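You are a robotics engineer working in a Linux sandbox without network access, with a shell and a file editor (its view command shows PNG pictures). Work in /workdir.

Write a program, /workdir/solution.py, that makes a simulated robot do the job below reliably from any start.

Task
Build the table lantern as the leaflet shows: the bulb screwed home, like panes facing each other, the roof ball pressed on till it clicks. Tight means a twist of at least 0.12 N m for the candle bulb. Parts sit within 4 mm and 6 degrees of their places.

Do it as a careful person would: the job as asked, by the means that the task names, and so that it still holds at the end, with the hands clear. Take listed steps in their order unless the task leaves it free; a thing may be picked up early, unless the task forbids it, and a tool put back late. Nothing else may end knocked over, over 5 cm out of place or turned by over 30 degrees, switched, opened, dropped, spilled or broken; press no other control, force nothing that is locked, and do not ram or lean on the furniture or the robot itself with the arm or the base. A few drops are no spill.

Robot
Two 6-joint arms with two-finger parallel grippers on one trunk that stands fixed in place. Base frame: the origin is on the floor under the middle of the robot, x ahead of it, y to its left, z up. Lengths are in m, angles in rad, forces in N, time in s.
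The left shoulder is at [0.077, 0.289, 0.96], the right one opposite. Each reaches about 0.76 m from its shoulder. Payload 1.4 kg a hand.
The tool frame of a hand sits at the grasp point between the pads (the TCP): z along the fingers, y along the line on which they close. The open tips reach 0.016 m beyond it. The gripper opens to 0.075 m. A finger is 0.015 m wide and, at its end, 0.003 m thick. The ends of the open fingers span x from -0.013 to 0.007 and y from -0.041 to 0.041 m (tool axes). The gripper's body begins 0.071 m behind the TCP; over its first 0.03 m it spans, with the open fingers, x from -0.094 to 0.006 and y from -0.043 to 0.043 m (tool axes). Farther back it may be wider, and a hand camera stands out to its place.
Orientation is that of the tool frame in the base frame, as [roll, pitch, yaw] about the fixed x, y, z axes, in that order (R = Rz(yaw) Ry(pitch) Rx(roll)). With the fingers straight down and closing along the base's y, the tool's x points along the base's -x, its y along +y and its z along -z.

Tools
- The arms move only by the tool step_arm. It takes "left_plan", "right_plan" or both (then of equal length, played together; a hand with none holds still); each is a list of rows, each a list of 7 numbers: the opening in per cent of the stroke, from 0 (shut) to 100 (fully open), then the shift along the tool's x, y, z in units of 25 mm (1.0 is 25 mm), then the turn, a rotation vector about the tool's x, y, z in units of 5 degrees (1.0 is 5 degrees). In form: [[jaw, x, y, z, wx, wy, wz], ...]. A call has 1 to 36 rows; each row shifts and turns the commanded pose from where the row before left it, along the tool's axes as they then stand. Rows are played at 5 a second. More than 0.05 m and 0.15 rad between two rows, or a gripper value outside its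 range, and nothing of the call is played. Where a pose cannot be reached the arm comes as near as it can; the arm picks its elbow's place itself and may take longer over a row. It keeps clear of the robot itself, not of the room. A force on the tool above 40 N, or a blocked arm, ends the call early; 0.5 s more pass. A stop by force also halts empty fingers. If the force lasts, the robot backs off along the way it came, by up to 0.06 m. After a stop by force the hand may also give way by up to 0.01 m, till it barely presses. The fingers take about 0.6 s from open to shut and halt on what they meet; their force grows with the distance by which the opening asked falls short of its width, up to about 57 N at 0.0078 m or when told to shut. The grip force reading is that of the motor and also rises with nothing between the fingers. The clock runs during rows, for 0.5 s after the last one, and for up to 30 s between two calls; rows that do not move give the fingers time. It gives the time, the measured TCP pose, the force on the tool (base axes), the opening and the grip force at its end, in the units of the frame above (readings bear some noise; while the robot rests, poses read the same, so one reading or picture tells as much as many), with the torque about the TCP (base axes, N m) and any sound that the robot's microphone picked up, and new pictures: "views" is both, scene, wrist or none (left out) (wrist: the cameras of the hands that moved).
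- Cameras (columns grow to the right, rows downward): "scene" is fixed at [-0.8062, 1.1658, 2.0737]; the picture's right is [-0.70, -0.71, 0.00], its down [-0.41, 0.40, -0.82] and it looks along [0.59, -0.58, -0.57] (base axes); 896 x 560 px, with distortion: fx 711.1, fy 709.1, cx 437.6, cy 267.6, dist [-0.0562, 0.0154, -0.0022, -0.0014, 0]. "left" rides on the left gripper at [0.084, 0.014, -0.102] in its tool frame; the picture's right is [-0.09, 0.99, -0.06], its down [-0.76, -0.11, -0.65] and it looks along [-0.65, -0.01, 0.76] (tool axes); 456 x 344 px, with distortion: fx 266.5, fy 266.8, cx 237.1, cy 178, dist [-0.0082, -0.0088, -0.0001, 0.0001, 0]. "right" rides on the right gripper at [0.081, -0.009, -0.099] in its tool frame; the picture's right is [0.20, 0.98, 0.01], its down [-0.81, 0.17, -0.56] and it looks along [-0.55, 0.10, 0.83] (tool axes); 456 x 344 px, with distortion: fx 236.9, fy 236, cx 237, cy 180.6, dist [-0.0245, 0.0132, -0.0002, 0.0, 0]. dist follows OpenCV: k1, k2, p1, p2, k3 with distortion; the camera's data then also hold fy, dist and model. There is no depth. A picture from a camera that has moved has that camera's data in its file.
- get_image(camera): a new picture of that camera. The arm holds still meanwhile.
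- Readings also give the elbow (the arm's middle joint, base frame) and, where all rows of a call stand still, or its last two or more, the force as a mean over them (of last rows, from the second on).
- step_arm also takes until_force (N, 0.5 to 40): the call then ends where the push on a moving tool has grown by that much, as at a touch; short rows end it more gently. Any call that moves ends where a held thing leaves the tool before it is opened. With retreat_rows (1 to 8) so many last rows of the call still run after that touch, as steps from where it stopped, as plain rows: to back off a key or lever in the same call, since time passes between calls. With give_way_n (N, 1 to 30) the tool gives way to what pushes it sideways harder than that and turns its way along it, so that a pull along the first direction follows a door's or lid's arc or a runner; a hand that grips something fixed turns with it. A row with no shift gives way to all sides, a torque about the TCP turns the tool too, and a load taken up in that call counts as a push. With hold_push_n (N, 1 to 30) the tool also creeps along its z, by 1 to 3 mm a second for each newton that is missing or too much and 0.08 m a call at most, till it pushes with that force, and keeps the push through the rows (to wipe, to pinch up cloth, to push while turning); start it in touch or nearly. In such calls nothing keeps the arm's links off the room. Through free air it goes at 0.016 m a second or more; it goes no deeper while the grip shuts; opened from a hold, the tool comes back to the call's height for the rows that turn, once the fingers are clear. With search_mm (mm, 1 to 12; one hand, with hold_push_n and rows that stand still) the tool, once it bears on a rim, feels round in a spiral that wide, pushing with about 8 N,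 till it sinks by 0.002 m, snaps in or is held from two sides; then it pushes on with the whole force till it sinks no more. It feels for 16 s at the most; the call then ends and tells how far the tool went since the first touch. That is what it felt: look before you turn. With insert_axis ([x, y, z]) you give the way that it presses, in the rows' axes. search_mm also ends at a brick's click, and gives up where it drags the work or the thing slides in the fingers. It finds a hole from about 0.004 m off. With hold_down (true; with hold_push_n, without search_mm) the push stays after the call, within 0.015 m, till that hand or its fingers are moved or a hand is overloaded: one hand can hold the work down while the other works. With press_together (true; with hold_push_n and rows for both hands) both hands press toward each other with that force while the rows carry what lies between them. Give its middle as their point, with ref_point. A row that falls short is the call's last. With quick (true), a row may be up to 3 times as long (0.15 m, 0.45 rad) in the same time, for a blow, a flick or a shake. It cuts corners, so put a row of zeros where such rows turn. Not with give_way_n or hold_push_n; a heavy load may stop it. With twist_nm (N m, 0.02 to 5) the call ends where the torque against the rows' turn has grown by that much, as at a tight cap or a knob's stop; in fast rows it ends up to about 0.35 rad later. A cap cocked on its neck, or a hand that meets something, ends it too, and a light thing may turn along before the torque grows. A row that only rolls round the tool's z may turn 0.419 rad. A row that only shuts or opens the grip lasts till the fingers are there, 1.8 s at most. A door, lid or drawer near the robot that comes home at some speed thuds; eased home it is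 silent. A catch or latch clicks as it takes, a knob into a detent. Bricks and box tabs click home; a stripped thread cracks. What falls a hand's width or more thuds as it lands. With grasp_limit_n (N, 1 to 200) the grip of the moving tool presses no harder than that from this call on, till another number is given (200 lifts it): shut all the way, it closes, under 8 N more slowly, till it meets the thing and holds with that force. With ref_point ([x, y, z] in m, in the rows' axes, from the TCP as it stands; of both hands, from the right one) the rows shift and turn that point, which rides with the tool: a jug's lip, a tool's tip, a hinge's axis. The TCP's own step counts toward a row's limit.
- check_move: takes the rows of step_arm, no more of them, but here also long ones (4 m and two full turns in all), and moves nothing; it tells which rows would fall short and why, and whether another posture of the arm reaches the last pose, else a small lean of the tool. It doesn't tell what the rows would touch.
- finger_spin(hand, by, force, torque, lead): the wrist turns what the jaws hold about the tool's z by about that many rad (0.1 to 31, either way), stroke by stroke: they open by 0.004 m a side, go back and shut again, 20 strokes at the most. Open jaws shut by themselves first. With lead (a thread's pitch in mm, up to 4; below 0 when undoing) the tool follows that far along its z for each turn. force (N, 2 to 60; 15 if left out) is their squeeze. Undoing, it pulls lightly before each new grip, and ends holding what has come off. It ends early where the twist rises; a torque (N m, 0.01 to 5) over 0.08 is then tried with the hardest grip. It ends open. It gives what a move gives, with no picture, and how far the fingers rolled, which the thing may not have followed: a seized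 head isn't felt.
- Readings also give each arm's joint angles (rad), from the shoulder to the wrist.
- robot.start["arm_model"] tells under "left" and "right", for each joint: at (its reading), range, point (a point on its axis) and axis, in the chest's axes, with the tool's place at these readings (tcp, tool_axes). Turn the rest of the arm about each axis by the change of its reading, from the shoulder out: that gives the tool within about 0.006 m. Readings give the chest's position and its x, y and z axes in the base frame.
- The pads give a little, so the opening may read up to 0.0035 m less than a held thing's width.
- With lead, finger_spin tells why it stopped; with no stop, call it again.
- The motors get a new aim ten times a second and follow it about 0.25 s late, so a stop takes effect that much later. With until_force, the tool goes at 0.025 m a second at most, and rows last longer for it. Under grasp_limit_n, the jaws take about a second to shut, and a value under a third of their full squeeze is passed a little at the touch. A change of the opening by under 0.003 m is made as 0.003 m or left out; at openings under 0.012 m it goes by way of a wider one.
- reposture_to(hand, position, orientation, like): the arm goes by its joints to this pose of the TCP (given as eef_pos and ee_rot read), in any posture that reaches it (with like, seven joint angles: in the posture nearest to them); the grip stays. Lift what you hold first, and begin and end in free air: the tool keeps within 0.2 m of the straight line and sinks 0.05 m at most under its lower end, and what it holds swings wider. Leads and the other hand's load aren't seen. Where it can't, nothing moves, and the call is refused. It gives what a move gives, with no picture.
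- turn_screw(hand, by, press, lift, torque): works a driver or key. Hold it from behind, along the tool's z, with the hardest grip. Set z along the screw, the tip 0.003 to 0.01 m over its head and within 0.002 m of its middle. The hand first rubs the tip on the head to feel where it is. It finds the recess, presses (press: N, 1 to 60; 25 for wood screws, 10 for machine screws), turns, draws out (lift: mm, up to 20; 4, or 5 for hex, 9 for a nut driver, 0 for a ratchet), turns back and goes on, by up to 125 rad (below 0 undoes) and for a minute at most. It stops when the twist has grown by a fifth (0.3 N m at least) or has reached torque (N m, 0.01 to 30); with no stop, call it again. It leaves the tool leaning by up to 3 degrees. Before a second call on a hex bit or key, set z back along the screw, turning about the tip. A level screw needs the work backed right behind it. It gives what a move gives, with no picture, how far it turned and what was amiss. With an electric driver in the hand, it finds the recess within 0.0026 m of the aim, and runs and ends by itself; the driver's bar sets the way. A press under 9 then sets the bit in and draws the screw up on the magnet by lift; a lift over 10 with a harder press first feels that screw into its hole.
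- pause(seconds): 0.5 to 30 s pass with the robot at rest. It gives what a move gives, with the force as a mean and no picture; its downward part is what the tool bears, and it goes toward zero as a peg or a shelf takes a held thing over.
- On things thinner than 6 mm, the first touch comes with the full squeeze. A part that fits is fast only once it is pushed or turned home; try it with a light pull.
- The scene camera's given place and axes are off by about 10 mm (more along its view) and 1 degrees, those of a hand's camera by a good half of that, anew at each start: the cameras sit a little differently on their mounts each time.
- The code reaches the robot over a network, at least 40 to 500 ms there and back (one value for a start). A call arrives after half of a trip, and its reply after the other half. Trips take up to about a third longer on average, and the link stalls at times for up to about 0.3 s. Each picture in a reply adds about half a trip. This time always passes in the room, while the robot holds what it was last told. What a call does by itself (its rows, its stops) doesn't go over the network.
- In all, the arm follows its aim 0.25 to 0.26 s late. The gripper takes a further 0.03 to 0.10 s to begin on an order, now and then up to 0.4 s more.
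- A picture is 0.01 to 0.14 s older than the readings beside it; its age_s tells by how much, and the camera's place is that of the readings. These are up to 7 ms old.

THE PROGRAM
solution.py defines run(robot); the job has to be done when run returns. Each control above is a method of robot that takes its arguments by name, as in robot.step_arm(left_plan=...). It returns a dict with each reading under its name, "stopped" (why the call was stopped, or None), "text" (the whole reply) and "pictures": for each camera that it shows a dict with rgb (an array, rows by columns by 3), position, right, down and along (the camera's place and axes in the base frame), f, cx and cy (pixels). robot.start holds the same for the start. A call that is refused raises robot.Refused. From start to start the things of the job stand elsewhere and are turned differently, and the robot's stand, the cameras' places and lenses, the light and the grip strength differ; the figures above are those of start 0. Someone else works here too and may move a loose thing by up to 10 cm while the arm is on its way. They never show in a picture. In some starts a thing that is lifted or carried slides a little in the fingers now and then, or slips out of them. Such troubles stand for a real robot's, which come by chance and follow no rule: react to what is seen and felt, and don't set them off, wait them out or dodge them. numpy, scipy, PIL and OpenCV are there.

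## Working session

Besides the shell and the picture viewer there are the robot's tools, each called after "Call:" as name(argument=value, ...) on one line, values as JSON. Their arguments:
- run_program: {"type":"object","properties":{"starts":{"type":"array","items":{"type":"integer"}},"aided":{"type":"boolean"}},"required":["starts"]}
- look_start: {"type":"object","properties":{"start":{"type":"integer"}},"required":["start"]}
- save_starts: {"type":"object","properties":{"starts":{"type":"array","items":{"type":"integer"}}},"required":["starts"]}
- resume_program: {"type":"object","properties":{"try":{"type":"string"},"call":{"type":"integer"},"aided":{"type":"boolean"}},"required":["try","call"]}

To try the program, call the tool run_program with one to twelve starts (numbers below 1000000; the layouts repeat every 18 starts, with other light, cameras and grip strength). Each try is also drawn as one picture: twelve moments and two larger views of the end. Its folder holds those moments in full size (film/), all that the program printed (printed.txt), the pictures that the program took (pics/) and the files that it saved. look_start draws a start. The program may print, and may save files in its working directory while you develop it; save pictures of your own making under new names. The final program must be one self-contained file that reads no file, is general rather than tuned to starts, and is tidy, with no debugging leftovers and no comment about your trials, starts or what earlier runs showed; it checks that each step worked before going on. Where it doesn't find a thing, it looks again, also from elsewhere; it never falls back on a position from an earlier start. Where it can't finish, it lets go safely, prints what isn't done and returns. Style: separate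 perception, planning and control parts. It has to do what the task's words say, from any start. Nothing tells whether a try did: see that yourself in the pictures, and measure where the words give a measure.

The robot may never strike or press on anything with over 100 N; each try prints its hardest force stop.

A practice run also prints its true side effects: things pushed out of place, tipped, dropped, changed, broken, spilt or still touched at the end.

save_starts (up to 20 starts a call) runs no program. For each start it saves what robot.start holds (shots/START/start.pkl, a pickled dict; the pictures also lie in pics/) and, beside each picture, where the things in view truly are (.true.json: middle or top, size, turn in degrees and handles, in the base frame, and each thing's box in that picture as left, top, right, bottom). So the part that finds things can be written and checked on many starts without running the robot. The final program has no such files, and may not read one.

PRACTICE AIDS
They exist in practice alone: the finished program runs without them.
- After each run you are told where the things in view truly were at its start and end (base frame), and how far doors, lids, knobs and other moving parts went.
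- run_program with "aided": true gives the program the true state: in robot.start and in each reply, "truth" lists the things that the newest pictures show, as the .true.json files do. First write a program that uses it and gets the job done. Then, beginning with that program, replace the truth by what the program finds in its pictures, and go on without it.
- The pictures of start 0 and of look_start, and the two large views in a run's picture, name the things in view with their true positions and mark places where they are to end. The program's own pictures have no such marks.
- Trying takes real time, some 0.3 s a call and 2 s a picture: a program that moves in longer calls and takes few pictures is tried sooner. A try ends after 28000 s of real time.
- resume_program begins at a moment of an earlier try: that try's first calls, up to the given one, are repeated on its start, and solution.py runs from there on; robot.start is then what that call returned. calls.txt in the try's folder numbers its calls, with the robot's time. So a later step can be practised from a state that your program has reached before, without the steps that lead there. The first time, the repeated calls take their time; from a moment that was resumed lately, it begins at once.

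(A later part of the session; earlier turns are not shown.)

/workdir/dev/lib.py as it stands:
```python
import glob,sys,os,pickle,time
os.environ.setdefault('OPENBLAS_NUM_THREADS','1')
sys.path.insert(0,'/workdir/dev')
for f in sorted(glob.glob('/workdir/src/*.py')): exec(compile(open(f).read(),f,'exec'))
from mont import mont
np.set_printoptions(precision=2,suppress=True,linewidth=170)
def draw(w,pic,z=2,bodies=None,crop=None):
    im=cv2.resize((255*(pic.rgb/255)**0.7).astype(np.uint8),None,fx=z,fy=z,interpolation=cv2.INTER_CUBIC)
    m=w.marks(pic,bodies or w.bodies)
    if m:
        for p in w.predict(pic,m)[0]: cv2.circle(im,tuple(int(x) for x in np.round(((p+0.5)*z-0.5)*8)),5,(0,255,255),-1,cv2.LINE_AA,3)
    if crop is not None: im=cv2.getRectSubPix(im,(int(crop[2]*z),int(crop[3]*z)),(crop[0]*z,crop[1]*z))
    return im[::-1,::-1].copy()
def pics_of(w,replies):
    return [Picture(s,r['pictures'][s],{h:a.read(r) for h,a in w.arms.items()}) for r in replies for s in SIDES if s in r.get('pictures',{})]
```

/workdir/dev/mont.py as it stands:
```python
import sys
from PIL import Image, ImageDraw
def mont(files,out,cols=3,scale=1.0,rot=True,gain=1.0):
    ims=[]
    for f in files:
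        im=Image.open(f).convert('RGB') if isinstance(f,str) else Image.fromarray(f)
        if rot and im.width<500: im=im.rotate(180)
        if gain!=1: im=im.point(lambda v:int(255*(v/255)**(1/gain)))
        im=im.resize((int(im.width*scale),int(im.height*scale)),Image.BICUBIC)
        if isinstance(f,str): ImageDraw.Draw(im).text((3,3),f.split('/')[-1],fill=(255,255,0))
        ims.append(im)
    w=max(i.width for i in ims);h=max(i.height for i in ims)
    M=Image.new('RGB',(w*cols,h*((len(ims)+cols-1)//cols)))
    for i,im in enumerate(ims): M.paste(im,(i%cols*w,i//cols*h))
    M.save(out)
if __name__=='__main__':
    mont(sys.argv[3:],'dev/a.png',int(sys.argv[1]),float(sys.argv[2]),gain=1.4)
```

```bash
cd /workdir && cat src/30_planning.py
```

```text
# ==================================================================================================
# Planning
# ==================================================================================================

STROKE = 0.075
JAW_GAP = 0.018         # how much wider than a part the jaws open
LIFT = 0.012            # how far a part is lifted clear of its seat
HOVER = 0.018           # how far above its seat's mouth a part is lined up
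SLOT_PLAY = 4 * DEG     # how far a part may lean while it is drawn out
STEEP = 25 * DEG        # the greatest tilt at which the hand presses a part home
BULB_GRIP_DEPTH = 0.04
REGRASP_COST = 3.0
SHELF_FRONT = 0.16      # the front edge of the shelf on which the arms stand
MARGINS = np.array([1.5, 4, 8, 14, 24]) * MM
HAND_POINTS = np.r_[SHAPES["hand"].surface(13), SHAPES["camera mount"].surface(11)] * MM
FINGER_POINTS = SHAPES["finger+"].surface(6) * MM
LINK_POINTS = {2: Shape().block((0, 270), (-35, 35), (20, 95)).surface(45) * MM,
               3: Shape().block((-35, 115), (-42, 42), (-40, 100)).surface(35) * MM}


def hand_points(*widths):
    fingers = [(FINGER_POINTS + (0, width / 2, 0)) * (1, sign, 1)
               for width in widths for sign in (1, -1)]
    return np.concatenate([HAND_POINTS] + fingers)


def arm_points(arm, joints, tool_points):
    frames = arm.kinematics.frames(joints)
    return np.concatenate([apply(frames[-1], tool_points)]
                          + [apply(frames[i], points) for i, points in LINK_POINTS.items()], -2)


class Relief:
    """A height map of the bench. Beyond the surveyed ground it rises, as anything may stand there."""

    CELL, ORIGIN, SHAPE = 2 * MM, np.array([-0.2, -0.9]), (600, 900)

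    def __init__(self, world, ignore=()):
        self.x, self.y = np.indices(self.SHAPE) * self.CELL + self.ORIGIN[:, None, None]
        self.table = world.table_height(self.x, self.y)
        self.heights = self.table + 0.17
        if len(world.ground):
            self.ground = self.cover(world.ground)
            near = self.cover(np.r_[world.ground, [(-0.2, -0.6), (-0.2, 0.6), (0.2, -0.5), (0.2, 0.5)]])
            self.heights = (self.table + np.clip(1.3 * (self.distance_from(self.ground) - 0.04), 0, 0.1)
                            + np.clip(1.3 * (self.distance_from(near) - 0.1), 0, 0.17))
        for body in world.bodies:
            if world.table in body.chain() and not set(body.chain()) & set(ignore):
                self.draw(body.shape, world.pose(body), world.unit_of(body))
        self.levels = None

    def cells(self, points):
        cells = np.round((points[..., :2] - self.ORIGIN) / self.CELL).astype(np.int32)
        return np.clip(cells, 0, np.array(self.SHAPE, np.int32) - 1)

    def cover(self, points):
        hull = cv2.convexHull(self.cells(points)[:, ::-1].copy())
        return cv2.fillConvexPoly(np.zeros(self.SHAPE, np.uint8), hull, 1)

    def distance_from(self, area):
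        return cv2.distanceTransform(np.uint8(area == 0), cv2.DIST_L2, 3) * self.CELL

    def footing(self, points):
        """For each set of points, the gap to the nearest thing and the overhang over the known ground."""
        cells = self.cells(points) @ (self.SHAPE[1], 1)
        gaps = self.distance_from((self.heights > self.table + 3 * MM) | (self.x < SHELF_FRONT + 0.02))
        overhangs = self.distance_from(self.ground) - self.distance_from(1 - self.ground)
        return gaps.ravel()[cells].min(-1), overhangs.ravel()[cells].max(-1)

    def draw(self, shape, pose, size):
        for corners, planes in zip(shape.corners, shape.solids):
            points = apply(pose, corners * size)
            under = np.nonzero(self.cover(points))
            normals = planes[:, :3] @ pose[:3, :3].T
            offsets = planes[:, 3] * size - normals @ pose[:3, 3]
            roofs = normals[:, 2] > 0.3
            tops = -(np.c_[self.x[under], self.y[under]] @ normals[roofs, :2].T + offsets[roofs])
            tops = np.minimum((tops / normals[roofs, 2]).min(1), points[:, 2].max())
            self.heights[under] = np.maximum(self.heights[under], tops)
        self.levels = None
        return self

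    def clearance(self, points):
        """For each set of points, the largest of the margins that all of them keep."""
        if self.levels is None:
            self.levels = []
            for margin in MARGINS:
                grown = cv2.dilate(self.heights.astype(np.float32), disc(int(margin / self.CELL + 0.3)))
                self.levels.append(grown.ravel() + margin)
        cells = self.cells(points) @ (self.SHAPE[1], 1)
        return np.max([margin * (points[..., 2] > level[cells]).all(-1)
                       for margin, level in zip(MARGINS, self.levels)], 0)


class Space:
    """Where one arm may go, with the other arm standing where it is or sinking from there."""

    def __init__(self, world, side, ignore=(), alone=False, sinking=0.0):
        self.arm = world.arms[side]
        self.relief = Relief(world, ignore)
        self.points = self.tool_points(world, self.arm)
        held = world.held_by(side)
        self.tray = held.local if held and len(world.family(held)) > 1 else None     # has to stay level
        other = world.arms[other_side(side)]
        points = arm_points(other, other.true_joints(), self.tool_points(world, other))
        swept = points - np.arange(0, sinking + 0.02, 0.03)[:, None, None] * UP
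        self.other = None if alone else cKDTree(swept.reshape(-1, 3))

    @staticmethod
    def tool_points(world, arm):
        to_tool = invert(world.pose(arm.hand))
        load = [apply(to_tool @ world.pose(body), body.shape.surface(8) * world.scale)
                for body in world.family(arm.hand) if body.in_kit]
        return np.concatenate([hand_points(arm.width)] + load)

    def gaps(self, joints, tool_points=None):
        """For each posture the gaps to the bench, the other arm, the robot's body and the joint limits."""
        joints = np.nan_to_num(joints, nan=9)
        tool_points = self.points if tool_points is None else tool_points
        points = arm_points(self.arm, joints, tool_points)
        x, y, z = points[:, :len(tool_points):4].T
        shelf = np.max([x - SHELF_FRONT, abs(y) - 0.41, abs(z - 0.83) - 0.04], 0)
        trunk = np.maximum(x - 0.1, abs(y) - 0.12)
        base = np.hypot(x - self.arm.kinematics.base[0], y - self.arm.kinematics.base[1]) - 0.075
        robot = np.min([shelf, trunk, base], axis=(0, 1))
        other = self.other.query(points[:, ::9], distance_upper_bound=0.08)[0].min(1) - 0.04 if self.other else robot
        room = self.arm.room(joints)
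        if self.tray is not None:
            room = np.minimum(room, 11 * DEG - lean_of(self.arm.kinematics.forward(joints) @ self.tray))
        gaps = np.c_[self.relief.clearance(points), other, robot, room]
        return np.minimum(gaps, 0.03)

    def clearance(self, joints, tool_points=None):
        return self.gaps(joints, tool_points).min(1)

    def route(self, start, goal):
        """Joint waypoints of a free way; near its two ends it may be as tight as they are."""
        ends = np.array([start, goal])
        tightness = self.gaps(ends)
        if tightness[1].min() <= 0:
            raise Setback("the %s arm cannot get to its goal" % self.arm.side)

        def free(a, b):
            way = np.linspace(a, b, int(joint_distance(a, b) / 0.012) + 3)[1:-1]
            away = joint_distance(way[:, None], ends)[..., None] - 0.025
            needed = np.min(np.minimum(tightness, tightness / 2) + 0.2 * away, 1)
            return (self.gaps(way) >= np.minimum(needed, margin)).all()

        for margin, effort in ((0.02, 300), (0.012, 500), (0.007, 2500)):
            way = (next((arch for arch in self.arches(ends) if all(map(free, arch, arch[1:]))), None)
                   or self.explore(start, goal, free, effort))
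            if way:
                break
        else:
            raise Setback("there is no free way for the %s arm" % self.arm.side)
        waypoints = [start]
        while len(way) > 1:
            way = way[next((i for i in range(len(way) - 1, 1, -1) if free(way[0], way[i])), 1):]
            waypoints.append(way[0])
        return waypoints

    def arches(self, ends):
        """The direct way, then ever higher ones that rise straight up from one end and drop to the other."""
        yield list(ends)
        tools = self.arm.kinematics.forward(ends)
        heights = tools[:, 2, 3]
        for level in np.arange(heights.min() + 0.025, heights.max() + 0.22, 0.025):
            raised = shift(z=np.maximum(level - heights, 0)) @ tools
            over = self.arm.kinematics.inverse(eased(self.arm, raised, raised, 36 * DEG))
            if (self.arm.room(over) > 0).all() and abs(over - ends).max() < 1.5:
                yield [ends[0], *over, ends[1]]

    def explore(self, start, goal, free, effort):
        """Grows a random tree from either end till they meet, by long strides and by nudges of the tool."""
        random, kinematics = np.random.default_rng(0), self.arm.kinematics
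        trees = [[[start]], [[goal]]]
        for count in range(effort):
            tree, other = trees[count % 2], trees[1 - count % 2]
            if count % 4 < 2:
                width = min(0.12 + count / 300, 0.9)
                aim = (start + (goal - start) * random.random()
                       + width * (random.normal(size=6) - (0, 1, 0.3, 0, 0, 0)))
                branch = min(tree, key=lambda way: joint_distance(way[-1], aim))
                stride = min(1, random.uniform(0.03, 0.25) / joint_distance(branch[-1], aim))
                step = branch[-1] + (aim - branch[-1]) * stride
            else:
                branch = tree[int(len(tree) * random.random() ** 0.5)]
                tool = kinematics.forward(branch[-1]) @ from_vector(random.normal(size=6) * spread(0, 0, 4, 8))
                step = kinematics.inverse(shift(*random.normal((0, 0, 0.03), (0.02, 0.02, 0.04))) @ tool)
            if self.arm.room(step) > 0 and free(branch[-1], step):
                tree.append(branch + [step])
                rest = min(other, key=lambda way: joint_distance(way[-1], step))
                if free(step, rest[-1]):
                    return (tree[-1] + rest[::-1])[::-1 if count % 2 else 1]
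        return None


def joint_distance(a, b):
    """Roughly how far the hand travels between two postures, in m."""
    return norm((a - b) * (0.5, 0.5, 0.4, 0.3, 0.25, 0.15), axis=-1)


Grasp = namedtuple("Grasp", "pose width depth cost")
Seat = namedtuple("Seat", "parent local depth cost")
Transfer = namedtuple("Transfer", "cost side grasp seat")


def grasp_table(kind, scale):
    """Tool poses in the part's axes (kit mm), with the width, the depth of the grasp and a cost."""
    squares, all_round = np.arange(4) * QUARTER, np.arange(24) * 15 * DEG
    if kind == "plinth":
        heading, tilt = grid(all_round, np.arange(0, 50, 10) * DEG)
        return shift(z=HOLDER_TOP - 7) @ attitude(heading, tilt), 30, 10, 0.5 * tilt
    if kind == "bulb":
        heading, tilt = grid(all_round, np.arange(-20, 80, 10) * DEG)
        return shift(z=BULB_WAIST) @ attitude(heading, tilt), 2 * BULB_RADIUS, 39, abs(tilt)
    if kind == "post":
        z, heading, tilt = grid([124, 108], squares, np.arange(-60, 80, 7.5) * DEG)
        cost = 2 * (tilt - 0.1) ** 2 + abs(z - 112) / 60 + 0.7 * (abs(tilt) > STEEP)
        return shift(z=z) @ attitude(heading, tilt), 2 * POST_HALF, POST_LENGTH - z, cost
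    if kind == "pane":
        x, depth, heading, tilt = grid([-20, -10, 0, 10, 20], [14, 26, 38], [0, np.pi],
                                       np.arange(-45, 65, 7.5) * DEG)
        cost = 1.5 * (tilt - 0.2) ** 2 + (x / 25) ** 2 + abs(depth - 26) / 60
        return shift(x, 0, PANE_HEIGHT - depth) @ attitude(heading, tilt), 3, depth / np.cos(tilt), cost
    if kind == "frame":
        bar, along, flip, tilt = grid(squares, [-15, 0, 15], [-QUARTER, QUARTER], np.arange(-30, 50, 5) * DEG)
        z = (3 + 16 * np.cos(tilt) + 7 * abs(np.sin(tilt))) * MM / scale
        spot = turn("z", bar) @ shift((FRAME_HALF + FRAME_INNER) / 2, along, z)
        return spot @ attitude(flip, tilt), 28, 14, 2 * (tilt - 0.2) ** 2 + abs(along) / 50
    if kind == "roof":
        heading, tilt = grid(squares, np.arange(-30, 65, 5) * DEG)
        return shift(z=VENT_TOP + 2) @ attitude(heading, tilt), 2 * VENT_HALF, 14, 2 * (tilt - 0.2) ** 2
    endwise, ahead, heading, tilt = grid([0, 1], [6, 13], [0, np.pi], np.arange(-180, 180, 5) * DEG)
    middle = shift(z=BALL_MIDDLE - 4 * endwise) @ turn("x", endwise * QUARTER)
    poses = middle @ attitude(heading, tilt) @ shift(1.5, 0, -ahead * MM / scale)
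    return poses, 2 * BALL_RADIUS + 8 * endwise, 8, endwise + ahead / 15


@functools.lru_cache(maxsize=None)
def grasps_on(kind, scale):
    """All grasps that leave a part clear of the gripper's body, as arrays and in m."""
    poses, *columns = grasp_table(kind, scale)
    poses[:, :3, 3] *= scale
    x, y, z = apply(invert(poses), SHAPES[kind].surface(12) * scale).T
    free = ~((z < -0.06) & (abs(x) < 0.115) & (abs(y) < 0.047)).any(0)
    width, depth, cost = (np.broadcast_to(column, free.shape)[free] for column in columns)
    return Grasp(poses[free], width * scale, depth * scale, cost)


def pose_to_grasp(world, body):
    """A part's pose; one that only leans in its slot is taken as upright."""
    pose = world.pose(body)
    return shift(*pose[:3, 3]) @ turn("z", yaw_of(pose)) if lean_of(pose) < 4.5 * DEG else pose


def eased(arm, tools, pivots, most):
    """Tool poses, leaned outward about the pivots as far as the wrist's range asks, up to most."""
    x, y, z = pivots[..., :3, 3].T
    hinge = shift(x, y, z) @ turn("z", np.arctan2(y - arm.kinematics.base[1], x - arm.kinematics.base[0]))
    notch = hinge @ turn("y", -most / 4) @ invert(hinge)
    for _ in range(4 if most else 0):
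        tight = arm.room(arm.kinematics.inverse(tools)) < 0.08
        tools = np.where(tight[..., None, None], notch @ tools, tools)
    return tools


def standoff(arm, tools, depth):
    """Where the open hand is just clear of the part that it grasps at these tool poses."""
    back = tools @ shift(z=-depth - 0.024)
    return eased(arm, back, back, 10 * DEG)


def access_cost(space, places, rises, grasps, wanted=True, play=0.0, least_room=0.05):
    """For each pose of a part and each grasp: how awkward or tight it is; infinite if impossible."""
    arm, points = space.arm, hand_points(grasps.width.max() + JAW_GAP)
    cost = np.full((len(places), len(grasps.pose)), np.inf)
    pairs = np.argwhere(np.broadcast_to(wanted, cost.shape))
    pairs = pairs[arm.room(arm.kinematics.inverse(places[pairs[:, 0]] @ grasps.pose[pairs[:, 1]])) > least_room]
    for first in range(0, len(pairs), 400):
        place, grasp = pairs[first:first + 400].T
        tools = places[place] @ grasps.pose[grasp]
        lift = shift(z=rises[place])
        joints = arm.kinematics.inverse(np.array([tools, standoff(arm, tools, grasps.depth[grasp]),
                                                  eased(arm, lift @ tools, lift @ places[place], play)]))
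        room = np.where(np.ptp(joints, axis=0).max(-1) < 1.3, arm.room(joints).min(0), -1)
        able = room > least_room
        clearance = space.clearance(joints[0, able], points)
        clearance[clearance > 0] *= space.clearance(joints[1, able][clearance > 0], points) > 3 * MM
        cost[place[able], grasp[able]] = np.where(
            clearance > 0, 0.1 / np.clip(room[able], 0.05, 0.4) + 3 * MM / np.maximum(clearance, MM), np.inf)
    return cost


def ways_to_take(world, space, body, grasps):
    """Each grasp in the part's present axes, and the cost of taking the part up with it."""
    spins = ALL_ROUND if body.kind == "ball" else ALL_ROUND[:1]
    places = pose_to_grasp(world, body) @ spins
    rises = np.full(len(places), body.depth * world.scale + LIFT)
    cost = access_cost(space, places, rises, grasps, play=SLOT_PLAY)
    return grasps._replace(pose=spins[cost.argmin(0)] @ grasps.pose, cost=grasps.cost + cost.min(0))


def variety(poses, whim):
    """An arbitrary cost of up to whim for each pose, so that a new attempt differs from the last."""
    return whim * np.sin(poses[:, :3, 0] @ (3, 5, 7) * whim) ** 2


def harmless_drop(depth):
    """From how high above the bottom of a seat this deep a part may be let go."""
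    return np.where(depth, np.clip(depth / 3, 3 * MM, 0.012), 0.012)


def plan_transfers(world, body, goals, rests=(), whim=0.0):
    """For each goal and rest, the best way to move a part there, with the cost of going on to a goal."""
    seats, holder = list(goals) + list(rests), world.holder(body)
    mouths = np.array([seat.depth for seat in seats]) * world.scale
    leeway = harmless_drop(mouths) * bool(holder)
    places = shift(z=leeway) @ np.reshape([world.pose_on(seat.parent, seat.local) for seat in seats], (-1, 4, 4))
    rises = mouths + HOVER - leeway
    grasps = grasps_on(body.kind, round(world.scale, 6))
    spaces = {side: Space(world, side, [body], alone=True) for side in SIDES}
    to_go = np.array([seat.cost for seat in seats], float)
    if rests:
        access = np.hstack([access_cost(space, places, rises, grasps, least_room=0.07) + grasps.cost / 2
                            for space in spaces.values()])
        charges, to_go[len(goals):] = to_go[len(goals):] + REGRASP_COST, np.inf
        for _ in range(2):
            to_go[len(goals):] = charges + (access[len(goals):] + (access + to_go[:, None]).min(0)).min(1)
    options = []
    for side in [holder] if holder else SIDES:
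        if holder:
            ways = Grasp(invert(body.local)[None], *np.array([[world.arms[side].width - 6 * MM], [0], [0]]))
        else:
            ways = ways_to_take(world, spaces[side], body, grasps)
        cost = ways.cost + to_go[:, None] + variety(ways.pose, whim)
        cost += access_cost(spaces[side], places, rises, ways, np.isfinite(cost), least_room=0.015 if holder else 0.05)
        options.append([Transfer(row.min(), side, Grasp(*(column[row.argmin()] for column in ways)), seat)
                        for row, seat in zip(cost, seats)])
    return [cheapest(choices) for choices in zip(*options)]


def cheapest(options):
    return min(options, key=lambda option: option.cost, default=Transfer(np.inf, None, None, None))


def plan_transfer(world, body, goals, whim=0.0):
    """The next move that brings a part to one of the goals, by way of a rest if need be."""
    plan = cheapest(plan_transfers(world, body, goals, whim=whim))
    if plan.cost > 2 * REGRASP_COST:
        plan = cheapest(plan_transfers(world, body, goals, rests_for(world, body), whim))
    if np.isinf(plan.cost):
        raise Setback("neither arm can bring the %s to its place" % body.kind)
    return plan


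def plan_press(world, body, whim):
    """The arm and the grasp for pressing a seated part straight down."""
    options = []
    for side in SIDES:
        space = Space(world, side, [body], alone=True)
        ways = ways_to_take(world, space, body, grasps_on(body.kind, round(world.scale, 6)))
        cost = ways.cost + 10 * (np.pi - lean_of(ways.pose)) ** 2 + variety(ways.pose, whim / 2)
        options.append(Transfer(cost.min(), side, Grasp(*(column[cost.argmin()] for column in ways)), None))
    if np.isinf(cheapest(options).cost):
        raise Setback("neither arm can press the %s" % body.kind)
    return cheapest(options)


def plan_strokes(world, bulb, whim):
    """The arm for screwing the bulb in, and the headings at which each stroke begins and ends."""
    best, waist = (np.inf, None, None), shift(*world.pose_on(bulb, shift(z=BULB_WAIST))[:3, 3])
    for side, arm in world.arms.items():
        out = waist[:3, 3] - arm.kinematics.base
        headings = np.arctan2(out[1], out[0]) + np.arange(110, -111, -10) * DEG
        grips, space = waist @ attitude(headings, 0), Space(world, side, [bulb], alone=True)
        around, above = (space.clearance(arm.kinematics.inverse(tools), hand_points(0.05))
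                         for tools in (grips, standoff(arm, grips, BULB_GRIP_DEPTH)))
        for first, last in itertools.combinations(range(len(headings)), 2):
            span, gap = headings[first] - headings[last], min(*around[first:last + 1], above[first])
            cost = (2 / span + 6 * MM / max(gap, 1e-9) + norm(out[:2]) + 0.01 * abs(first + last - len(headings))
                    + whim * np.sin(whim * (headings[first] + (side == "left"))) ** 2)
            if span < 2.5 and gap > 0 and cost < best[0]:
                best = cost, side, headings[[first, last]]
    if not best[1]:
        raise Setback("neither arm can turn the bulb")
    return best[1:]


def free_seats(world, body, parent, poses, depth):
    """Those of the poses on a parent in which no other part of the kind sits."""
    taken = [other.local for other in world.all(body.kind, parent) if other is not body]
    return [Seat(parent, pose, depth, 0.0) for pose in poses
            if all(norm((pose - other)[:2, 3]) > 15 for other in taken)]


def final_seats(world, body):
    """Where a part may go in the lantern; a pane only ever faces one of its own colour."""
    parent, poses, depth = ASSEMBLY[body.kind]
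    parent = world.one(parent)
    for other in world.all("pane", parent) if body.kind == "pane" else ():
        if other is not body:
            opposite = norm((poses + other.local)[:, :2, 3], axis=1) < 15
            poses = poses[opposite == (other.colour == body.colour)]
    return free_seats(world, body, parent, poses, depth)


def next_part(world, bodies):
    """Shares the free seats out among like parts; gives the easiest part and its seat."""
    seats = final_seats(world, bodies[0])
    costs = np.array([[plan.cost for plan in plan_transfers(world, body, seats)] for body in bodies])
    rows, columns = linear_sum_assignment(np.minimum(costs, 3 * REGRASP_COST))
    best = np.argmin(costs[rows, columns])
    if np.isfinite(costs[rows[best], columns[best]]):
        return bodies[rows[best]], seats[columns[best]]
    return min(bodies, key=lambda body: arm_distances(world, world.pose(body)).min()), None


def arm_distances(world, poses):
    return np.array([norm(poses[..., :2, 3] - arm.kinematics.base[:2], axis=-1) for arm in world.arms.values()])


def table_poses(world, body, relief, spacing=0.012):
    """Poses in which a thing lies on the known table and clear of all else, with the gap it keeps."""
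    low, high = world.ground.min(0), world.ground.max(0)
    x, y, yaw = grid(np.arange(low[0], high[0], spacing), np.arange(low[1], high[1], spacing),
                     np.arange(0, 0.99, 1 / 12) * period_of(body.kind))
    poses = shift(x, y) @ turn("z", yaw) @ world.metric(LYING_BALL if body.kind == "ball" else np.eye(4))
    footprint = thinned(body.shape.surface(12) * (1, 1, 0), 12) * world.scale
    gaps, overhangs = relief.footing(apply(poses, footprint))
    fits = (gaps > 0.012) & (overhangs < (0.012 if body.kind != "ball" else -0.04))
    return poses[fits], gaps[fits]


def table_seats(world, body, poses, costs):
    """Seats on the table, in each of the ways round that look alike."""
    alike = turn("z", np.arange(0, 6.28, period_of(body.kind)))
    return [Seat(world.table, pose @ spin, 0, cost) for pose, cost in zip(poses, costs) for spin in alike]


def spare_places(world, body, site=None):
    """A choice of roomy places on the table for a thing, clear of the site where one is given."""
    relief = Relief(world, [body])
    if site is not None:
        relief.draw(SHAPES["plinth"], world.pose_on(world.table, site), 1.15 * world.scale)
    poses, gaps = table_poses(world, body, relief)
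    costs = 0.02 / np.minimum(gaps, 0.1) + 3 * abs(arm_distances(world, poses).min(0) - 0.38)
    rows = np.c_[poses[:, :2, 3] / 0.12, yaw_of(poses) / (30 * DEG), np.arange(len(poses))]
    chosen = thinned(rows[np.argsort(costs)], 1)[:132 if body.kind == "ball" else 6, 3].astype(int)
    seats = table_seats(world, body, poses[chosen], costs[chosen])
    home = body.origin if world.holder(body) else body
    if body.kind == "ball" and home.parent is world.table and site is None:
        x, y, _ = apply(home.local, [UP * BALL_MIDDLE * world.scale])[0]
        seats += table_seats(world, body, shift(x, y) @ ALL_ROUND[::2] @ world.metric(LYING_BALL), [0.6] * 12)
    return seats


def stays_in_reach(world, ball, poses):
    """At which of these poses on the table a hand can still take the ball once the lantern stands."""
    costs = []
    for side in SIDES:
        space = Space(world, side, [body for body in world.bodies if body.kind in ASSEMBLY], alone=True)
        space.relief.draw(SHAPES["lantern"], world.pose(world.one("plinth")), world.scale)
        costs.append(access_cost(space, world.pose_on(world.table, np.reshape(poses, (-1, 4, 4))),
                                 np.full(len(poses), LIFT), grasps_on(ball.kind, round(world.scale, 6))))
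    return np.min(costs, axis=(0, 2)) < 2.6


def rests_for(world, body):
    """Where a part can be put down to be taken anew."""
    if body.kind == "post":
        holes = {"plinth": ASSEMBLY["post"][1], "post rack": POST_SLOTS}
        return [seat for kind, poses in holes.items() for spin in QUARTER_TURNS
                for seat in free_seats(world, body, world.one(kind), poses @ spin, PLINTH_TOP - POST_SEAT)]
    if body.kind == "pane":
        return [seat for flip in QUARTER_TURNS[::2]
                for seat in free_seats(world, body, world.one("pane rack"), PANE_SLOTS @ flip, SLOT_DEPTH)]
    if body.kind == "bulb":
        return free_seats(world, body, world.one("post rack"), BULB_SLOT @ ALL_ROUND, RACK_TOP - BULB_SLOT[2, 3])
    return spare_places(world, body)


def plan_site(world, fixed=()):
    """Where to build, so that both arms reach the lantern's top, and the things that lie there."""
    plinth = world.one("plinth")
    movable = {world.one(kind): cost for kind, cost in (("frame", 0.7), ("ball", 1.5), ("roof", 2.5))
               if world.one(kind) not in fixed and world.one(kind).parent is world.table}
    poses, gaps = table_poses(world, plinth, Relief(world, [plinth, *movable]))
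    if not len(poses):
        raise Setback("there is no room for the plinth")
    reaches = arm_distances(world, poses)
    glazier = arm_distances(world, world.pose(world.one("pane rack"))).argmin()
    x, y, _ = (poses[:, :3, 3] - world.arms[SIDES[glazier]].kinematics.base).T
    costs = (((reaches.min(0) - 0.37) / 0.06) ** 2 + (np.maximum(reaches.max(0) - 0.4, 0) / 0.12) ** 2
             + 2 * np.cos(2 * (yaw_of(poses) - np.arctan2(y, x))) ** 2 + 0.02 / gaps)
    in_the_way = {}
    for body, cost in movable.items():
        footprint = thinned(apply(world.pose(body), body.shape.surface(12) * world.scale) * (1, 1, 0), 0.012)
        nearest = abs(apply(invert(poses), footprint)[..., :2]).max(2).min(1) - PLINTH_HALF * world.scale
        in_the_way[body] = nearest < (0.06 if body.kind == "ball" else 0.012)
        costs += np.where(in_the_way[body], cost, 0.005 / np.maximum(nearest, 0.012))
        spare = table_poses(world, body, Relief(world, [body, plinth] if body.kind == "frame" else [body]))[0]
        corners = apply(spare[::len(spare) // 150 + 1], np.concatenate(body.shape.corners)[::2] * world.scale)
        for i in np.flatnonzero(in_the_way[body]):
            spots = to_local(poses[i], corners)[..., :2]
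            if not (np.maximum(spots.min(1), -spots.max(1)) > PLINTH_HALF * world.scale + 0.024).any():
                costs[i] += 20
    best = costs.argmin()
    return poses[best], [body for body in movable if in_the_way[body][best]]


def plan_view(world, side, points, elevation=35 * DEG, unlike=(), near=0.2, sinking=0.0):
    """A free tool pose whose camera shows the points, from another side than the given eyes do."""
    arm, space, target = world.arms[side], Space(world, side, sinking=sinking), points.mean(0)
    heading, tilt, distance, across = grid(np.arange(24) * 15 * DEG, np.arange(-10, 70, 10) * DEG,
                                           near * np.geomspace(0.9, 1.9, 8), [-0.35, 0, 0.35])
    ray = unit(np.c_[np.full(len(across), -0.36), across, np.ones(len(across))])
    tools = shift(*target) @ attitude(heading, tilt) @ shift(
        *(-arm.camera.local[:3, 3] - ray * distance[:, None]).T)
    joints = arm.kinematics.inverse(tools)
    eyes = (tools @ arm.camera.local)[:, :3, 3]
    sight = unit(eyes - target)
    cost = (1.5 * distance / near + 1.5 * abs(np.arcsin(sight[:, 2]) - elevation) + 0.5 * abs(across)
            + 0.7 * joint_distance(joints, arm.true_joints()))
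    for eye in unlike:
        cost += 1.2 * (unit(sight[:, :2]) @ unit((eye - target)[:2])) ** 2
    usable = np.flatnonzero(arm.room(joints) > 0.1)
    usable = usable[np.argsort(cost[usable])]
    best, best_cost = None, np.inf
    for chunk in np.array_split(usable, len(usable) // 100 + 1):
        for i in chunk[space.clearance(joints[chunk]) >= 0.014]:
            if cost[i] > best_cost:
                return best
            seen = world.unhidden(eyes[i], points, world.family(arm.hand)).mean()
            if seen > 0.1 and cost[i] + 4 * (1 - seen) < best_cost:
                best, best_cost = tools[i], cost[i] + 4 * (1 - seen)
    return best
```

```bash
cd /workdir; cat dev/sum.py dev/l.sh; python dev/sum.py 029 30
```

```text
"""python dev/sum.py 028 : compact summary of the logs"""
import sys,glob,re
for d in sorted(glob.glob(f'/workdir/runs/{sys.argv[1]}_*'),key=lambda d:int(d.split('start')[1])):
    if len(sys.argv)>2 and d.split('start')[1] not in sys.argv[2:]: continue
    out=[];pokes=0;lost=set()
    try: L=open(d+'/log.txt').read().split('\n')
    except FileNotFoundError: continue
    for l in L:
        m=re.match(r'\[(\d+)\] (.*)',l)
        if not m:
            if 'Error' in l: out.append('CRASH '+l[:120])
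            continue
        c,t=m.groups();w=t.split()
        if w[0]=='STEP': out.append('|%s@%s'%(w[1],c))
        elif w[0]=='REACH': out.append(w[1][:2]+w[2][0].upper()+t.split('tilt ')[1].split()[0])
        elif w[0]=='PLACE': out.append('>'+w[3][:2]);pokes=0
        elif w[0]=='POKE': pokes+=1
        elif w[0]=='threaded': out[-1]+='x%d'%pokes
        elif w[0]=='SETBACK': out.append('{%s: %s}'%(c,t[8:].replace('the ','')[:44]))
        elif w[0]=='REFUSED': out.append('{%s: %s}'%(c,t[:80]))
        elif w[0]=='look':
            now=set(re.findall(r'LOST:(\w+(?: rack)?)',t))
            out+=['LOST:%s@%s'%(k,c) for k in now-lost];lost=now
        elif '!!' in t and 'torque against' not in t and 'the torque' not in t: out.append('<%s: %s>'%(c,t.split('!!',1)[1][:70]))
    print(d.split('_')[-1],*out,'END@'+c)
#!/bin/sh
# l.sh run from to : compact log lines
awk -v a=$2 -v b=$3 '{n=substr($1,2)+0} n>=a&&n<=b' /workdir/runs/$1/log.txt | sed -e 's/ \[[-0-9., ]*\] w/ w/' -e "s/{'grasp_limit_n': \([0-9]*\)}/J\1/" -e 's/  */ /g' -e 's/\. / /g' -e 's/-0 /0 /g' -e 's/, /,/g' | cut -c1-${W:-150}
start30 |0@0 |1@23 frR35 >pl plR0 >ta frR35 >ta |2@87 buL10 >plx1 buR1 |3@178 poL37 >plx1 poR7 |4@223 poL45 >plx4 poR1 |5@278 poR45 >plx1 poR8 |6@320 poR45 >plx2 poR1 |7@367 paR15 >plx1 |8@399 paR22 >plx1 |9@428 paR15 >plx1 |10@458 paR22 >plx1 |11@488 frR25 LOST:post rack@492 {505: jaws shut to 0.0 mm on frame} LOST:plinth@507 LOST:frame@507 {556: frame was not found} {607: frame was not found} {690: plinth was not found} {744: plinth was not found} {798: plinth was not found} {852: plinth was not found} |14@852 END@852
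```

```bash
cd /workdir && W=220 dev/l.sh 029_start30 478 508; ls runs/029_start30 runs/029_start30/film; cat dev/show.py; cat dev/hooks.py
```

```text
[478] look r scen 0.70/541 pane 0.92/83 d[-0.2 0 0.2 0 -0.1 0 ]
[479] look l scen 0.83/479 pane 0.95/71 d[ 0.9 -0.1 -0.7 0 0.2 0.1]
[479] POKE
[480]  r 15 t1240 [439.9 -69.4 964.5] [4.4,3.5,0.5] w2.1 50.9
[480] threaded [-0.8 -2 -6.7 0 -1.3 0.4] 
[481]  r 5 t1242 [439.7 -66.9 948.5] [-0.9,-0.2,0.5] w2.1 50.9
[482]  r 12 t1245 [439.8 -65.2 871.6] [-0.9,-0.4,1.0] w2.1 51.1
[483]  r 7 t1247 [439.7 -65.4 855.1] [0.0,0.4,0.9] w2.1 50.8
[483] lowered [ 0.6 0 -0.3 -0.2 -0.4 0.1]
[484]  r 5 t1249 [440.2 -66.2 855.2] [-0.4,-0.8,-1.4] w2.1 51.2
[485]  r 3 J200 t1250 [441.3 -66.1 855.2] [2.4,1.5,0.3] w14.1 0.0
[486]  r 7 t1253 [437.2 -88.9 900.3] [-0.6,0.7,-2.1] w14.1 0.2
[487] look r scen 0.72/670 pane 0.63/29 d[0 -0.6 -0.1 1.2 0 0.2]
[488] look l scen 0.86/416 pane 0.84/30 d[-0.3 -0.2 -0.3 -0.1 0.1 0 ]
[488] SITS pane True [-0.4 -1.6 -0.6 0.9 -0.3 0.2] TRUTH [0.441,-0.066,0.822] est-true [ 4 -10 -2.] yaw 75.0 tilt 0
[488] STEP 11 the top frame cpu 70
[488] REACH frame right cost 1.1 [ 0 -53.7 20.5 0 155 0 ] tilt 25 w 27.8
[489]  l 23 t1259 [393.7 234.9 993.9] [-4.6,0.7,-4.1] w4.2 0.0
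[490]  l 23 t1264 [ 321.6 403.7 1032.4] [-0.2,-1.4,-1.6] w4.2 0.1
[491]  r 23 t1270 [ 577.1 -276.2 805.4] [2.0,-1.0,3.5] w46.0 0.0
[492] look r scen 0.01/69 frame 0.56/244 d[0 0.1 0 0 0 0 ] LOST:post rack
[493]  r 5 t1272 [ 577.6 -273 804.5] [2.4,-4.5,5.8] w45.8 0.0
[494]  r 5 t1274 [ 577.1 -272.3 803.8] [-1.1,-4.0,7.5] w45.6 0.0
[495]  r 6 t1276 [ 576.6 -271 803.3] [-0.3,-5.1,9.6] w45.6 0.0
[496]  r 6 t1277 [ 576.1 -270 802.9] [0.1,-5.7,9.6] w45.4 0.0
[497]  r 7 t1280 [ 597.9 -267.4 798.2] [-7.1,-8.0,14.3] w45.6 0.1
[498] look r scen 0.00/0 frame 0.40/208 d[ 0 0 0 0 0 -0.] LOST:post rack
[499]  r 7 t1282 [ 599 -265 797.] [-6.0,-9.8,19.2] w45.4 0.0
[500]  r 7 t1284 [ 606 -254.8 795 ] [0.4,-10.6,23.5] w45.4 0.1
[501]  r 7 t1286 [ 604.2 -254.7 792.1] [-0.1,-10.2,25.9] w45.1 0.2
[502]  r 7 t1288 [ 601.9 -253.8 785.7] [-1.4,-12.3,28.7] w45.1 0.0
[502] grasp err [-32 -18.9 -19.2 2.6 -6 -0.5] TRUTH [0.542,-0.214,0.738] est-true [ -5 -14 -2.] yaw -49.0 tilt 0
[503]  r 3 J200 t1290 [ 596.3 -233.9 779.6] [-0.9,-6.7,27.9] w0.0 38.9
[504]  r 3 J200 t1291 [ 606.7 -238.3 781.1] [-0.3,-6.5,25.2] w39.1 0.1
[505]  r 6 t1293 [ 562 -257.8 794.3] [7.7,-1.4,0.1] w39.7 0.1
[505] SETBACK the jaws shut to 0.0 mm on the frame
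[506]  r 12 t1296 [ 490.2 -242.3 860.1] [1.2,-1.1,-2.0] w3.4 0.0
[507] look r scen 0.07/366 LOST:frame LOST:plinth LOST:post rack
[508]  r 32 t1304 [ 500.8 -177.4 866.9] [-1.5,-0.7,0.2] w3.4 0.0
runs/029_start30:
aft.pkl
calls.txt
ck0.pkl
ck1.pkl
ck10.pkl
ck11.pkl
ck14.pkl
ck2.pkl
ck3.pkl
ck4.pkl
ck5.pkl
ck6.pkl
ck7.pkl
ck8.pkl
ck9.pkl
film
film.png
log.txt
moves.pkl
pics
printed.txt
rec.pkl
solution.py

runs/029_start30/film:
00_0s.png
01_57s.png
02_154s.png
03_227s.png
04_363s.png
05_573s.png
06_888s.png
07_1158s.png
08_1434s.png
09_1681s.png
10_2073s.png
11_2451s.png
"""python dev/show.py run cols scale call[r|b][:cx,cy,w]...  (world after the picture; b = before; r = raw)"""
from lib import *
from PIL import Image
exec(open('/workdir/dev/hooks.py').read())
class Rec(list): pass
def records(run):
    R=Rec();R.dir=f'/workdir/runs/{run}' if os.path.exists(f'/workdir/runs/{run}') else glob.glob(f'/workdir/runs/{run}*')[0]
    with open(R.dir+'/rec.pkl','rb') as f:
        while True:
            try: R.append(pickle.load(f))
            except Exception: break
    F=sorted((f for f in glob.glob(R.dir+'/pics/*.png') if not os.path.basename(f).startswith('000_')),key=lambda f:int(os.path.basename(f).split('_')[0]))
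    R.files=[None]+F[-(len(R)-1):];return R
def at(R,call):
    i=[r[0] for r in R].index(call,1);w=load_world(R[0][1],R[i][2]);s=[s for s in SIDES if s in R[i][1]['pictures']][0]
    assert s in R.files[i]
    return w,Picture(s,dict(R[i][1]['pictures'][s],rgb=np.array(Image.open(R.files[i]).convert('RGB'))),w.readings),R[i][1]
def after_at(R,call):
    w,p,r=at(R,call)
    if os.path.exists(R.dir+'/aft.pkl'):
        with open(R.dir+'/aft.pkl','rb') as f:
            while True:
                try: c,d=pickle.load(f)
                except Exception: break
                if c==call: d['cov']=np.zeros_like(w.covariance);return load_world(R[0][1],d),p,r
    return w,p,r
if __name__=='__main__':
    R=records(sys.argv[1]);ims=[]
    for a in sys.argv[4:]:
        c,*rest=a.split(':');raw=c[-1]=='r';w,p,r=(at if c[-1]=='b' else after_at)(R,int(c.rstrip('rb')))
        crop=[float(x) for x in rest[0].split(',')] if rest else None
        if crop: crop=[456-crop[0],344-crop[1],crop[2],crop[2]*344/456]
        im=draw(w,p,912/crop[2] if crop else 2,bodies=[w.table] if raw else w.placed(),crop=crop)
        cv2.putText(im,c+' '+p.side,(5,25),0,0.9,(255,255,0),2);ims.append(im)
    mont(ims,'/workdir/dev/a.png',int(sys.argv[2]),float(sys.argv[3]),rot=False)


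# ---- DEV HOOKS
import pickle,time,base64,zlib,traceback,json
np.set_printoptions(precision=2,suppress=True,linewidth=190)
REC=[];CALLS=[0];T00=time.time()
def say(*a):
    with open('log.txt','a') as f: print('[%d]'%CALLS[0],*a,file=f)
def dump_world(w):
    B=w.bodies
    def one(k,v):
        if v is None: return v
        if k=='parent': return B.index(v)
        if k=='origin': return (B.index(v[0]),)+tuple(v[1:])
        if k=='grasp': return tuple(v)
        if k=='shape': return [n for n in SHAPES if SHAPES[n] is v][0]
        return v.copy() if isinstance(v,np.ndarray) else v
    return dict(scale=w.scale,cov=w.covariance.copy(),ground=w.ground,readings=w.readings,
        bodies=[{k:one(k,v) for k,v in b.__dict__.items()} for b in B],
        arms={s:dict(errors=a.errors.copy(),joints=a.joints,levers=a.levers,width=a.width) for s,a in w.arms.items()})
def load_world(start,d):
    w=World(start);n=len(w.bodies)
    w.bodies+=[Body(b['kind'],None,None,None) for b in d['bodies'][n:]]
    for b,e in zip(w.bodies,d['bodies']):
        b.__dict__.update(e);b.parent=None if e['parent'] is None else w.bodies[e['parent']];b.shape=SHAPES[e.get('shape',b.kind)]
        if b.origin: b.origin=Seat(w.bodies[b.origin[0]],*b.origin[1:])
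        if b.grasp: b.grasp=Grasp(*b.grasp)
    w.scale,w.covariance,w.ground,w.readings,w.cache=d['scale'],d['cov'].astype(float),d['ground'],d['readings'],{}
    for s,a in w.arms.items(): a.__dict__.update({k:np.copy(v) if k!='width' else v for k,v in d['arms'][s].items()})
    return w
def slim(start,truth=False):
    s={k:v for k,v in start.items() if k!='pictures' and (truth or k!='truth')}
    s['pictures']={c:{k:v for k,v in p.items() if k!='rgb'} for c,p in start['pictures'].items()};return s
class Spy:
    def __init__(s,robot): s._r=robot;s.start=robot.start;s.Refused=robot.Refused;s.world=None;s.truth=None
    def __getattr__(s,name):
        def f(**k):
            try: r=getattr(s._r,name)(**k)
            except s.Refused as e: say('REFUSED',e);raise
            CALLS[0]+=1
            side=k.get('hand') or k.get('camera') or ('left' if 'left_plan' in k else 'right')
            if name not in('check_move','get_image'):
                extra=[l for l in r['text'].split('\n') if l and not l.startswith(('left_','right_','chest','t:','truth')) and 'allow a turn' not in l]
                say('   .',side[0],len(k.get(side+'_plan',[])),{a:(np.round(b,2).tolist() if not isinstance(b,(str,bool)) else b) for a,b in k.items() if 'plan' not in a and a!='hand'} or '','t%.0f'%r['t'],np.round(np.array(r[side+'_eef_pos'])*1e3,1),r[side+'_ft_force'],r[side+'_wrist_torque'],'w%.1f'%(r[side+'_gripper_width']*1e3),r[side+'_grip_force'],*['!!'+e for e in extra])
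                with open('moves.pkl','ab') as o: pickle.dump((CALLS[0],name,k,{a:b for a,b in r.items() if a not in('pictures','truth')},dict(s.drive.aims)),o)
            if r.get('pictures'):
                d=dump_world(s.world);d['cov']=d['cov'].astype(np.float32);s.truth=r.get('truth')
                with open('rec.pkl','ab') as o: pickle.dump((CALLS[0],slim(r,True),d),o)
            return r
        return f
def vec(p): return np.round(to_vector(p)/np.repeat([MM,DEG],3),1)
def tl(T): return round((np.pi-lean_of(T))/DEG)
```

```bash
cd /workdir/dev && python show.py 029_start30 3 0.5 488 492r 498r && cat lib.py | head -60; cat ../src/00_geometry.py | sed -n 95,192p
```

```text
import glob,sys,os,pickle,time
os.environ.setdefault('OPENBLAS_NUM_THREADS','1')
sys.path.insert(0,'/workdir/dev')
for f in sorted(glob.glob('/workdir/src/*.py')): exec(compile(open(f).read(),f,'exec'))
from mont import mont
np.set_printoptions(precision=2,suppress=True,linewidth=170)
def draw(w,pic,z=2,bodies=None,crop=None):
    im=cv2.resize((255*(pic.rgb/255)**0.7).astype(np.uint8),None,fx=z,fy=z,interpolation=cv2.INTER_CUBIC)
    m=w.marks(pic,bodies or w.bodies)
    if m:
        for p in w.predict(pic,m)[0]: cv2.circle(im,tuple(int(x) for x in np.round(((p+0.5)*z-0.5)*8)),5,(0,255,255),-1,cv2.LINE_AA,3)
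    if crop is not None: im=cv2.getRectSubPix(im,(int(crop[2]*z),int(crop[3]*z)),(crop[0]*z,crop[1]*z))
    return im[::-1,::-1].copy()
def pics_of(w,replies):
    return [Picture(s,r['pictures'][s],{h:a.read(r) for h,a in w.arms.items()}) for r in replies for s in SIDES if s in r.get('pictures',{})]


def yaw_of(pose):
    return np.arctan2(pose[..., 1, 0], pose[..., 0, 0])


def lean_of(pose):
    return np.arccos(np.clip(pose[..., 2, 2], -1, 1))


def wrap(angle, period=2 * np.pi):
    return (angle + period / 2) % period - period / 2


def grid(*axes):
    """All combinations of the given values, as one flat array for each argument."""
    return [values.ravel() for values in np.meshgrid(*axes, indexing="ij")]


def attitude(heading, tilt):
    """Tool orientation: the fingers lean by tilt from straight down toward the heading."""
    return turn("z", heading) @ turn("y", np.pi - np.asarray(tilt))


def straight(start, goal, step, turn_step):
    """Evenly spaced poses from just after start up to goal."""
    motion = to_vector(invert(start) @ goal)
    count = int(max(norm(motion[:3]) / step, norm(motion[3:]) / turn_step)) + 1
    return np.array([start @ from_vector(motion * (i + 1) / count) for i in range(count)])


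class Kinematics:
    """One arm as its readings describe it: a yaw joint, three pitch joints, a yaw and a roll."""

    SQUARE = np.array([0, 0, QUARTER, 0, QUARTER, 0])

    def __init__(self, model, chest):
        moving = [i for i, axis in enumerate(model["axis"]) if any(axis)]
        self.low, self.high = np.array(model["range"])[moving].T
        pose, points, axes = shift(*chest), [], []
        for i, angle in zip(moving, self.SQUARE):
            point, axis = np.array(model["point"][i]), unit(np.array(model["axis"][i]))
            points.append(apply(pose, [point])[0])
            axes.append(pose[:3, :3] @ axis)
            swing = from_vector(np.r_[0, 0, 0, axis * (angle - model["at"][i])])
            pose = pose @ shift(*point) @ swing @ shift(*-point)
        wrist = np.array([points[4][0], points[0][1], points[3][2]])
        self.signs = np.round(np.sum(axes, 1))
        self.base = np.r_[points[0][:2], points[1][2]]
        self.links = np.diff([np.zeros(3), self.base, *points[1:4], wrist, wrist], axis=0)
        self.links[1:, 1] = 0
        self.tool = shift(*(apply(pose, [model["tcp"]])[0] - wrist)) @ turn("y", QUARTER)

    def frames(self, joints):
        """The frames of the six joints and of the tool."""
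        angles = (joints - self.SQUARE) * self.signs
        frames = [np.eye(4)]
        for i, axis in enumerate("zyyyzx"):
            frames.append(frames[-1] @ shift(*self.links[i]) @ turn(axis, angles[..., i]))
        return frames[1:] + [frames[-1] @ self.tool]

    def forward(self, joints):
        return self.frames(joints)[-1]

    def screws(self, joints):
        """Column by column, the motion about the base's origin that each joint causes."""
        frames = np.array(self.frames(joints)[:6])
        axes = frames[range(6), :3, [2, 1, 1, 1, 2, 0]] * self.signs[:, None]
        return np.c_[np.cross(frames[:, :3, 3], axes), axes].T

    def jacobian(self, joints, point):
        return adjoint(shift(*-point)) @ self.screws(joints)

    def inverse(self, pose):
        """Joint angles with the elbow up; NaN where the pose is too far away."""
        wrist = pose @ invert(self.tool)
        x, y, z = np.moveaxis(wrist[..., :3, 3] - self.base, -1, 0)
        yaw = np.arctan2(y, x)
        hand = turn("z", -yaw) @ wrist
        pitch = np.arctan2(-hand[..., 2, 0], hand[..., 0, 0])
        swing = np.arcsin(np.clip(hand[..., 1, 0], -1, 1))
        roll = np.arctan2(-hand[..., 1, 2], hand[..., 1, 1])
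        out = np.hypot(x, y) - self.links[1, 0] - self.links[4, 0] * np.cos(pitch)
        up = z + self.links[4, 0] * np.sin(pitch)
        upper, fore = norm(self.links[2]), norm(self.links[3])
        cosine = (out ** 2 + up ** 2 - upper ** 2 - fore ** 2) / (2 * upper * fore)
        bend = np.arccos(np.where(abs(cosine) < 1, cosine, np.nan))
        shoulder = np.arctan2(out, up) - np.arctan2(fore * np.sin(bend), upper + fore * cosine)
        elbow = bend - np.arctan2(self.links[3, 0], self.links[3, 2])
        angles = np.stack([yaw, shoulder, elbow, pitch - shoulder - elbow, swing, roll], -1)
        return angles * self.signs + self.SQUARE

    def room(self, joints):
        """The angle left to the nearest joint limit or to a stretched elbow; below 0 if none."""
        stretched = np.arctan2(self.links[3, 2], self.links[3, 0]) + 0.15
        low = np.maximum(self.low, [-np.inf, -np.inf, stretched, -np.inf, 0.3, -np.inf])
        high = np.minimum(self.high, [np.inf, np.inf, 2.75, np.inf, np.pi - 0.3, np.inf])
        return np.nan_to_num(np.minimum(joints - low, high - joints).min(-1), nan=-1.0)
```

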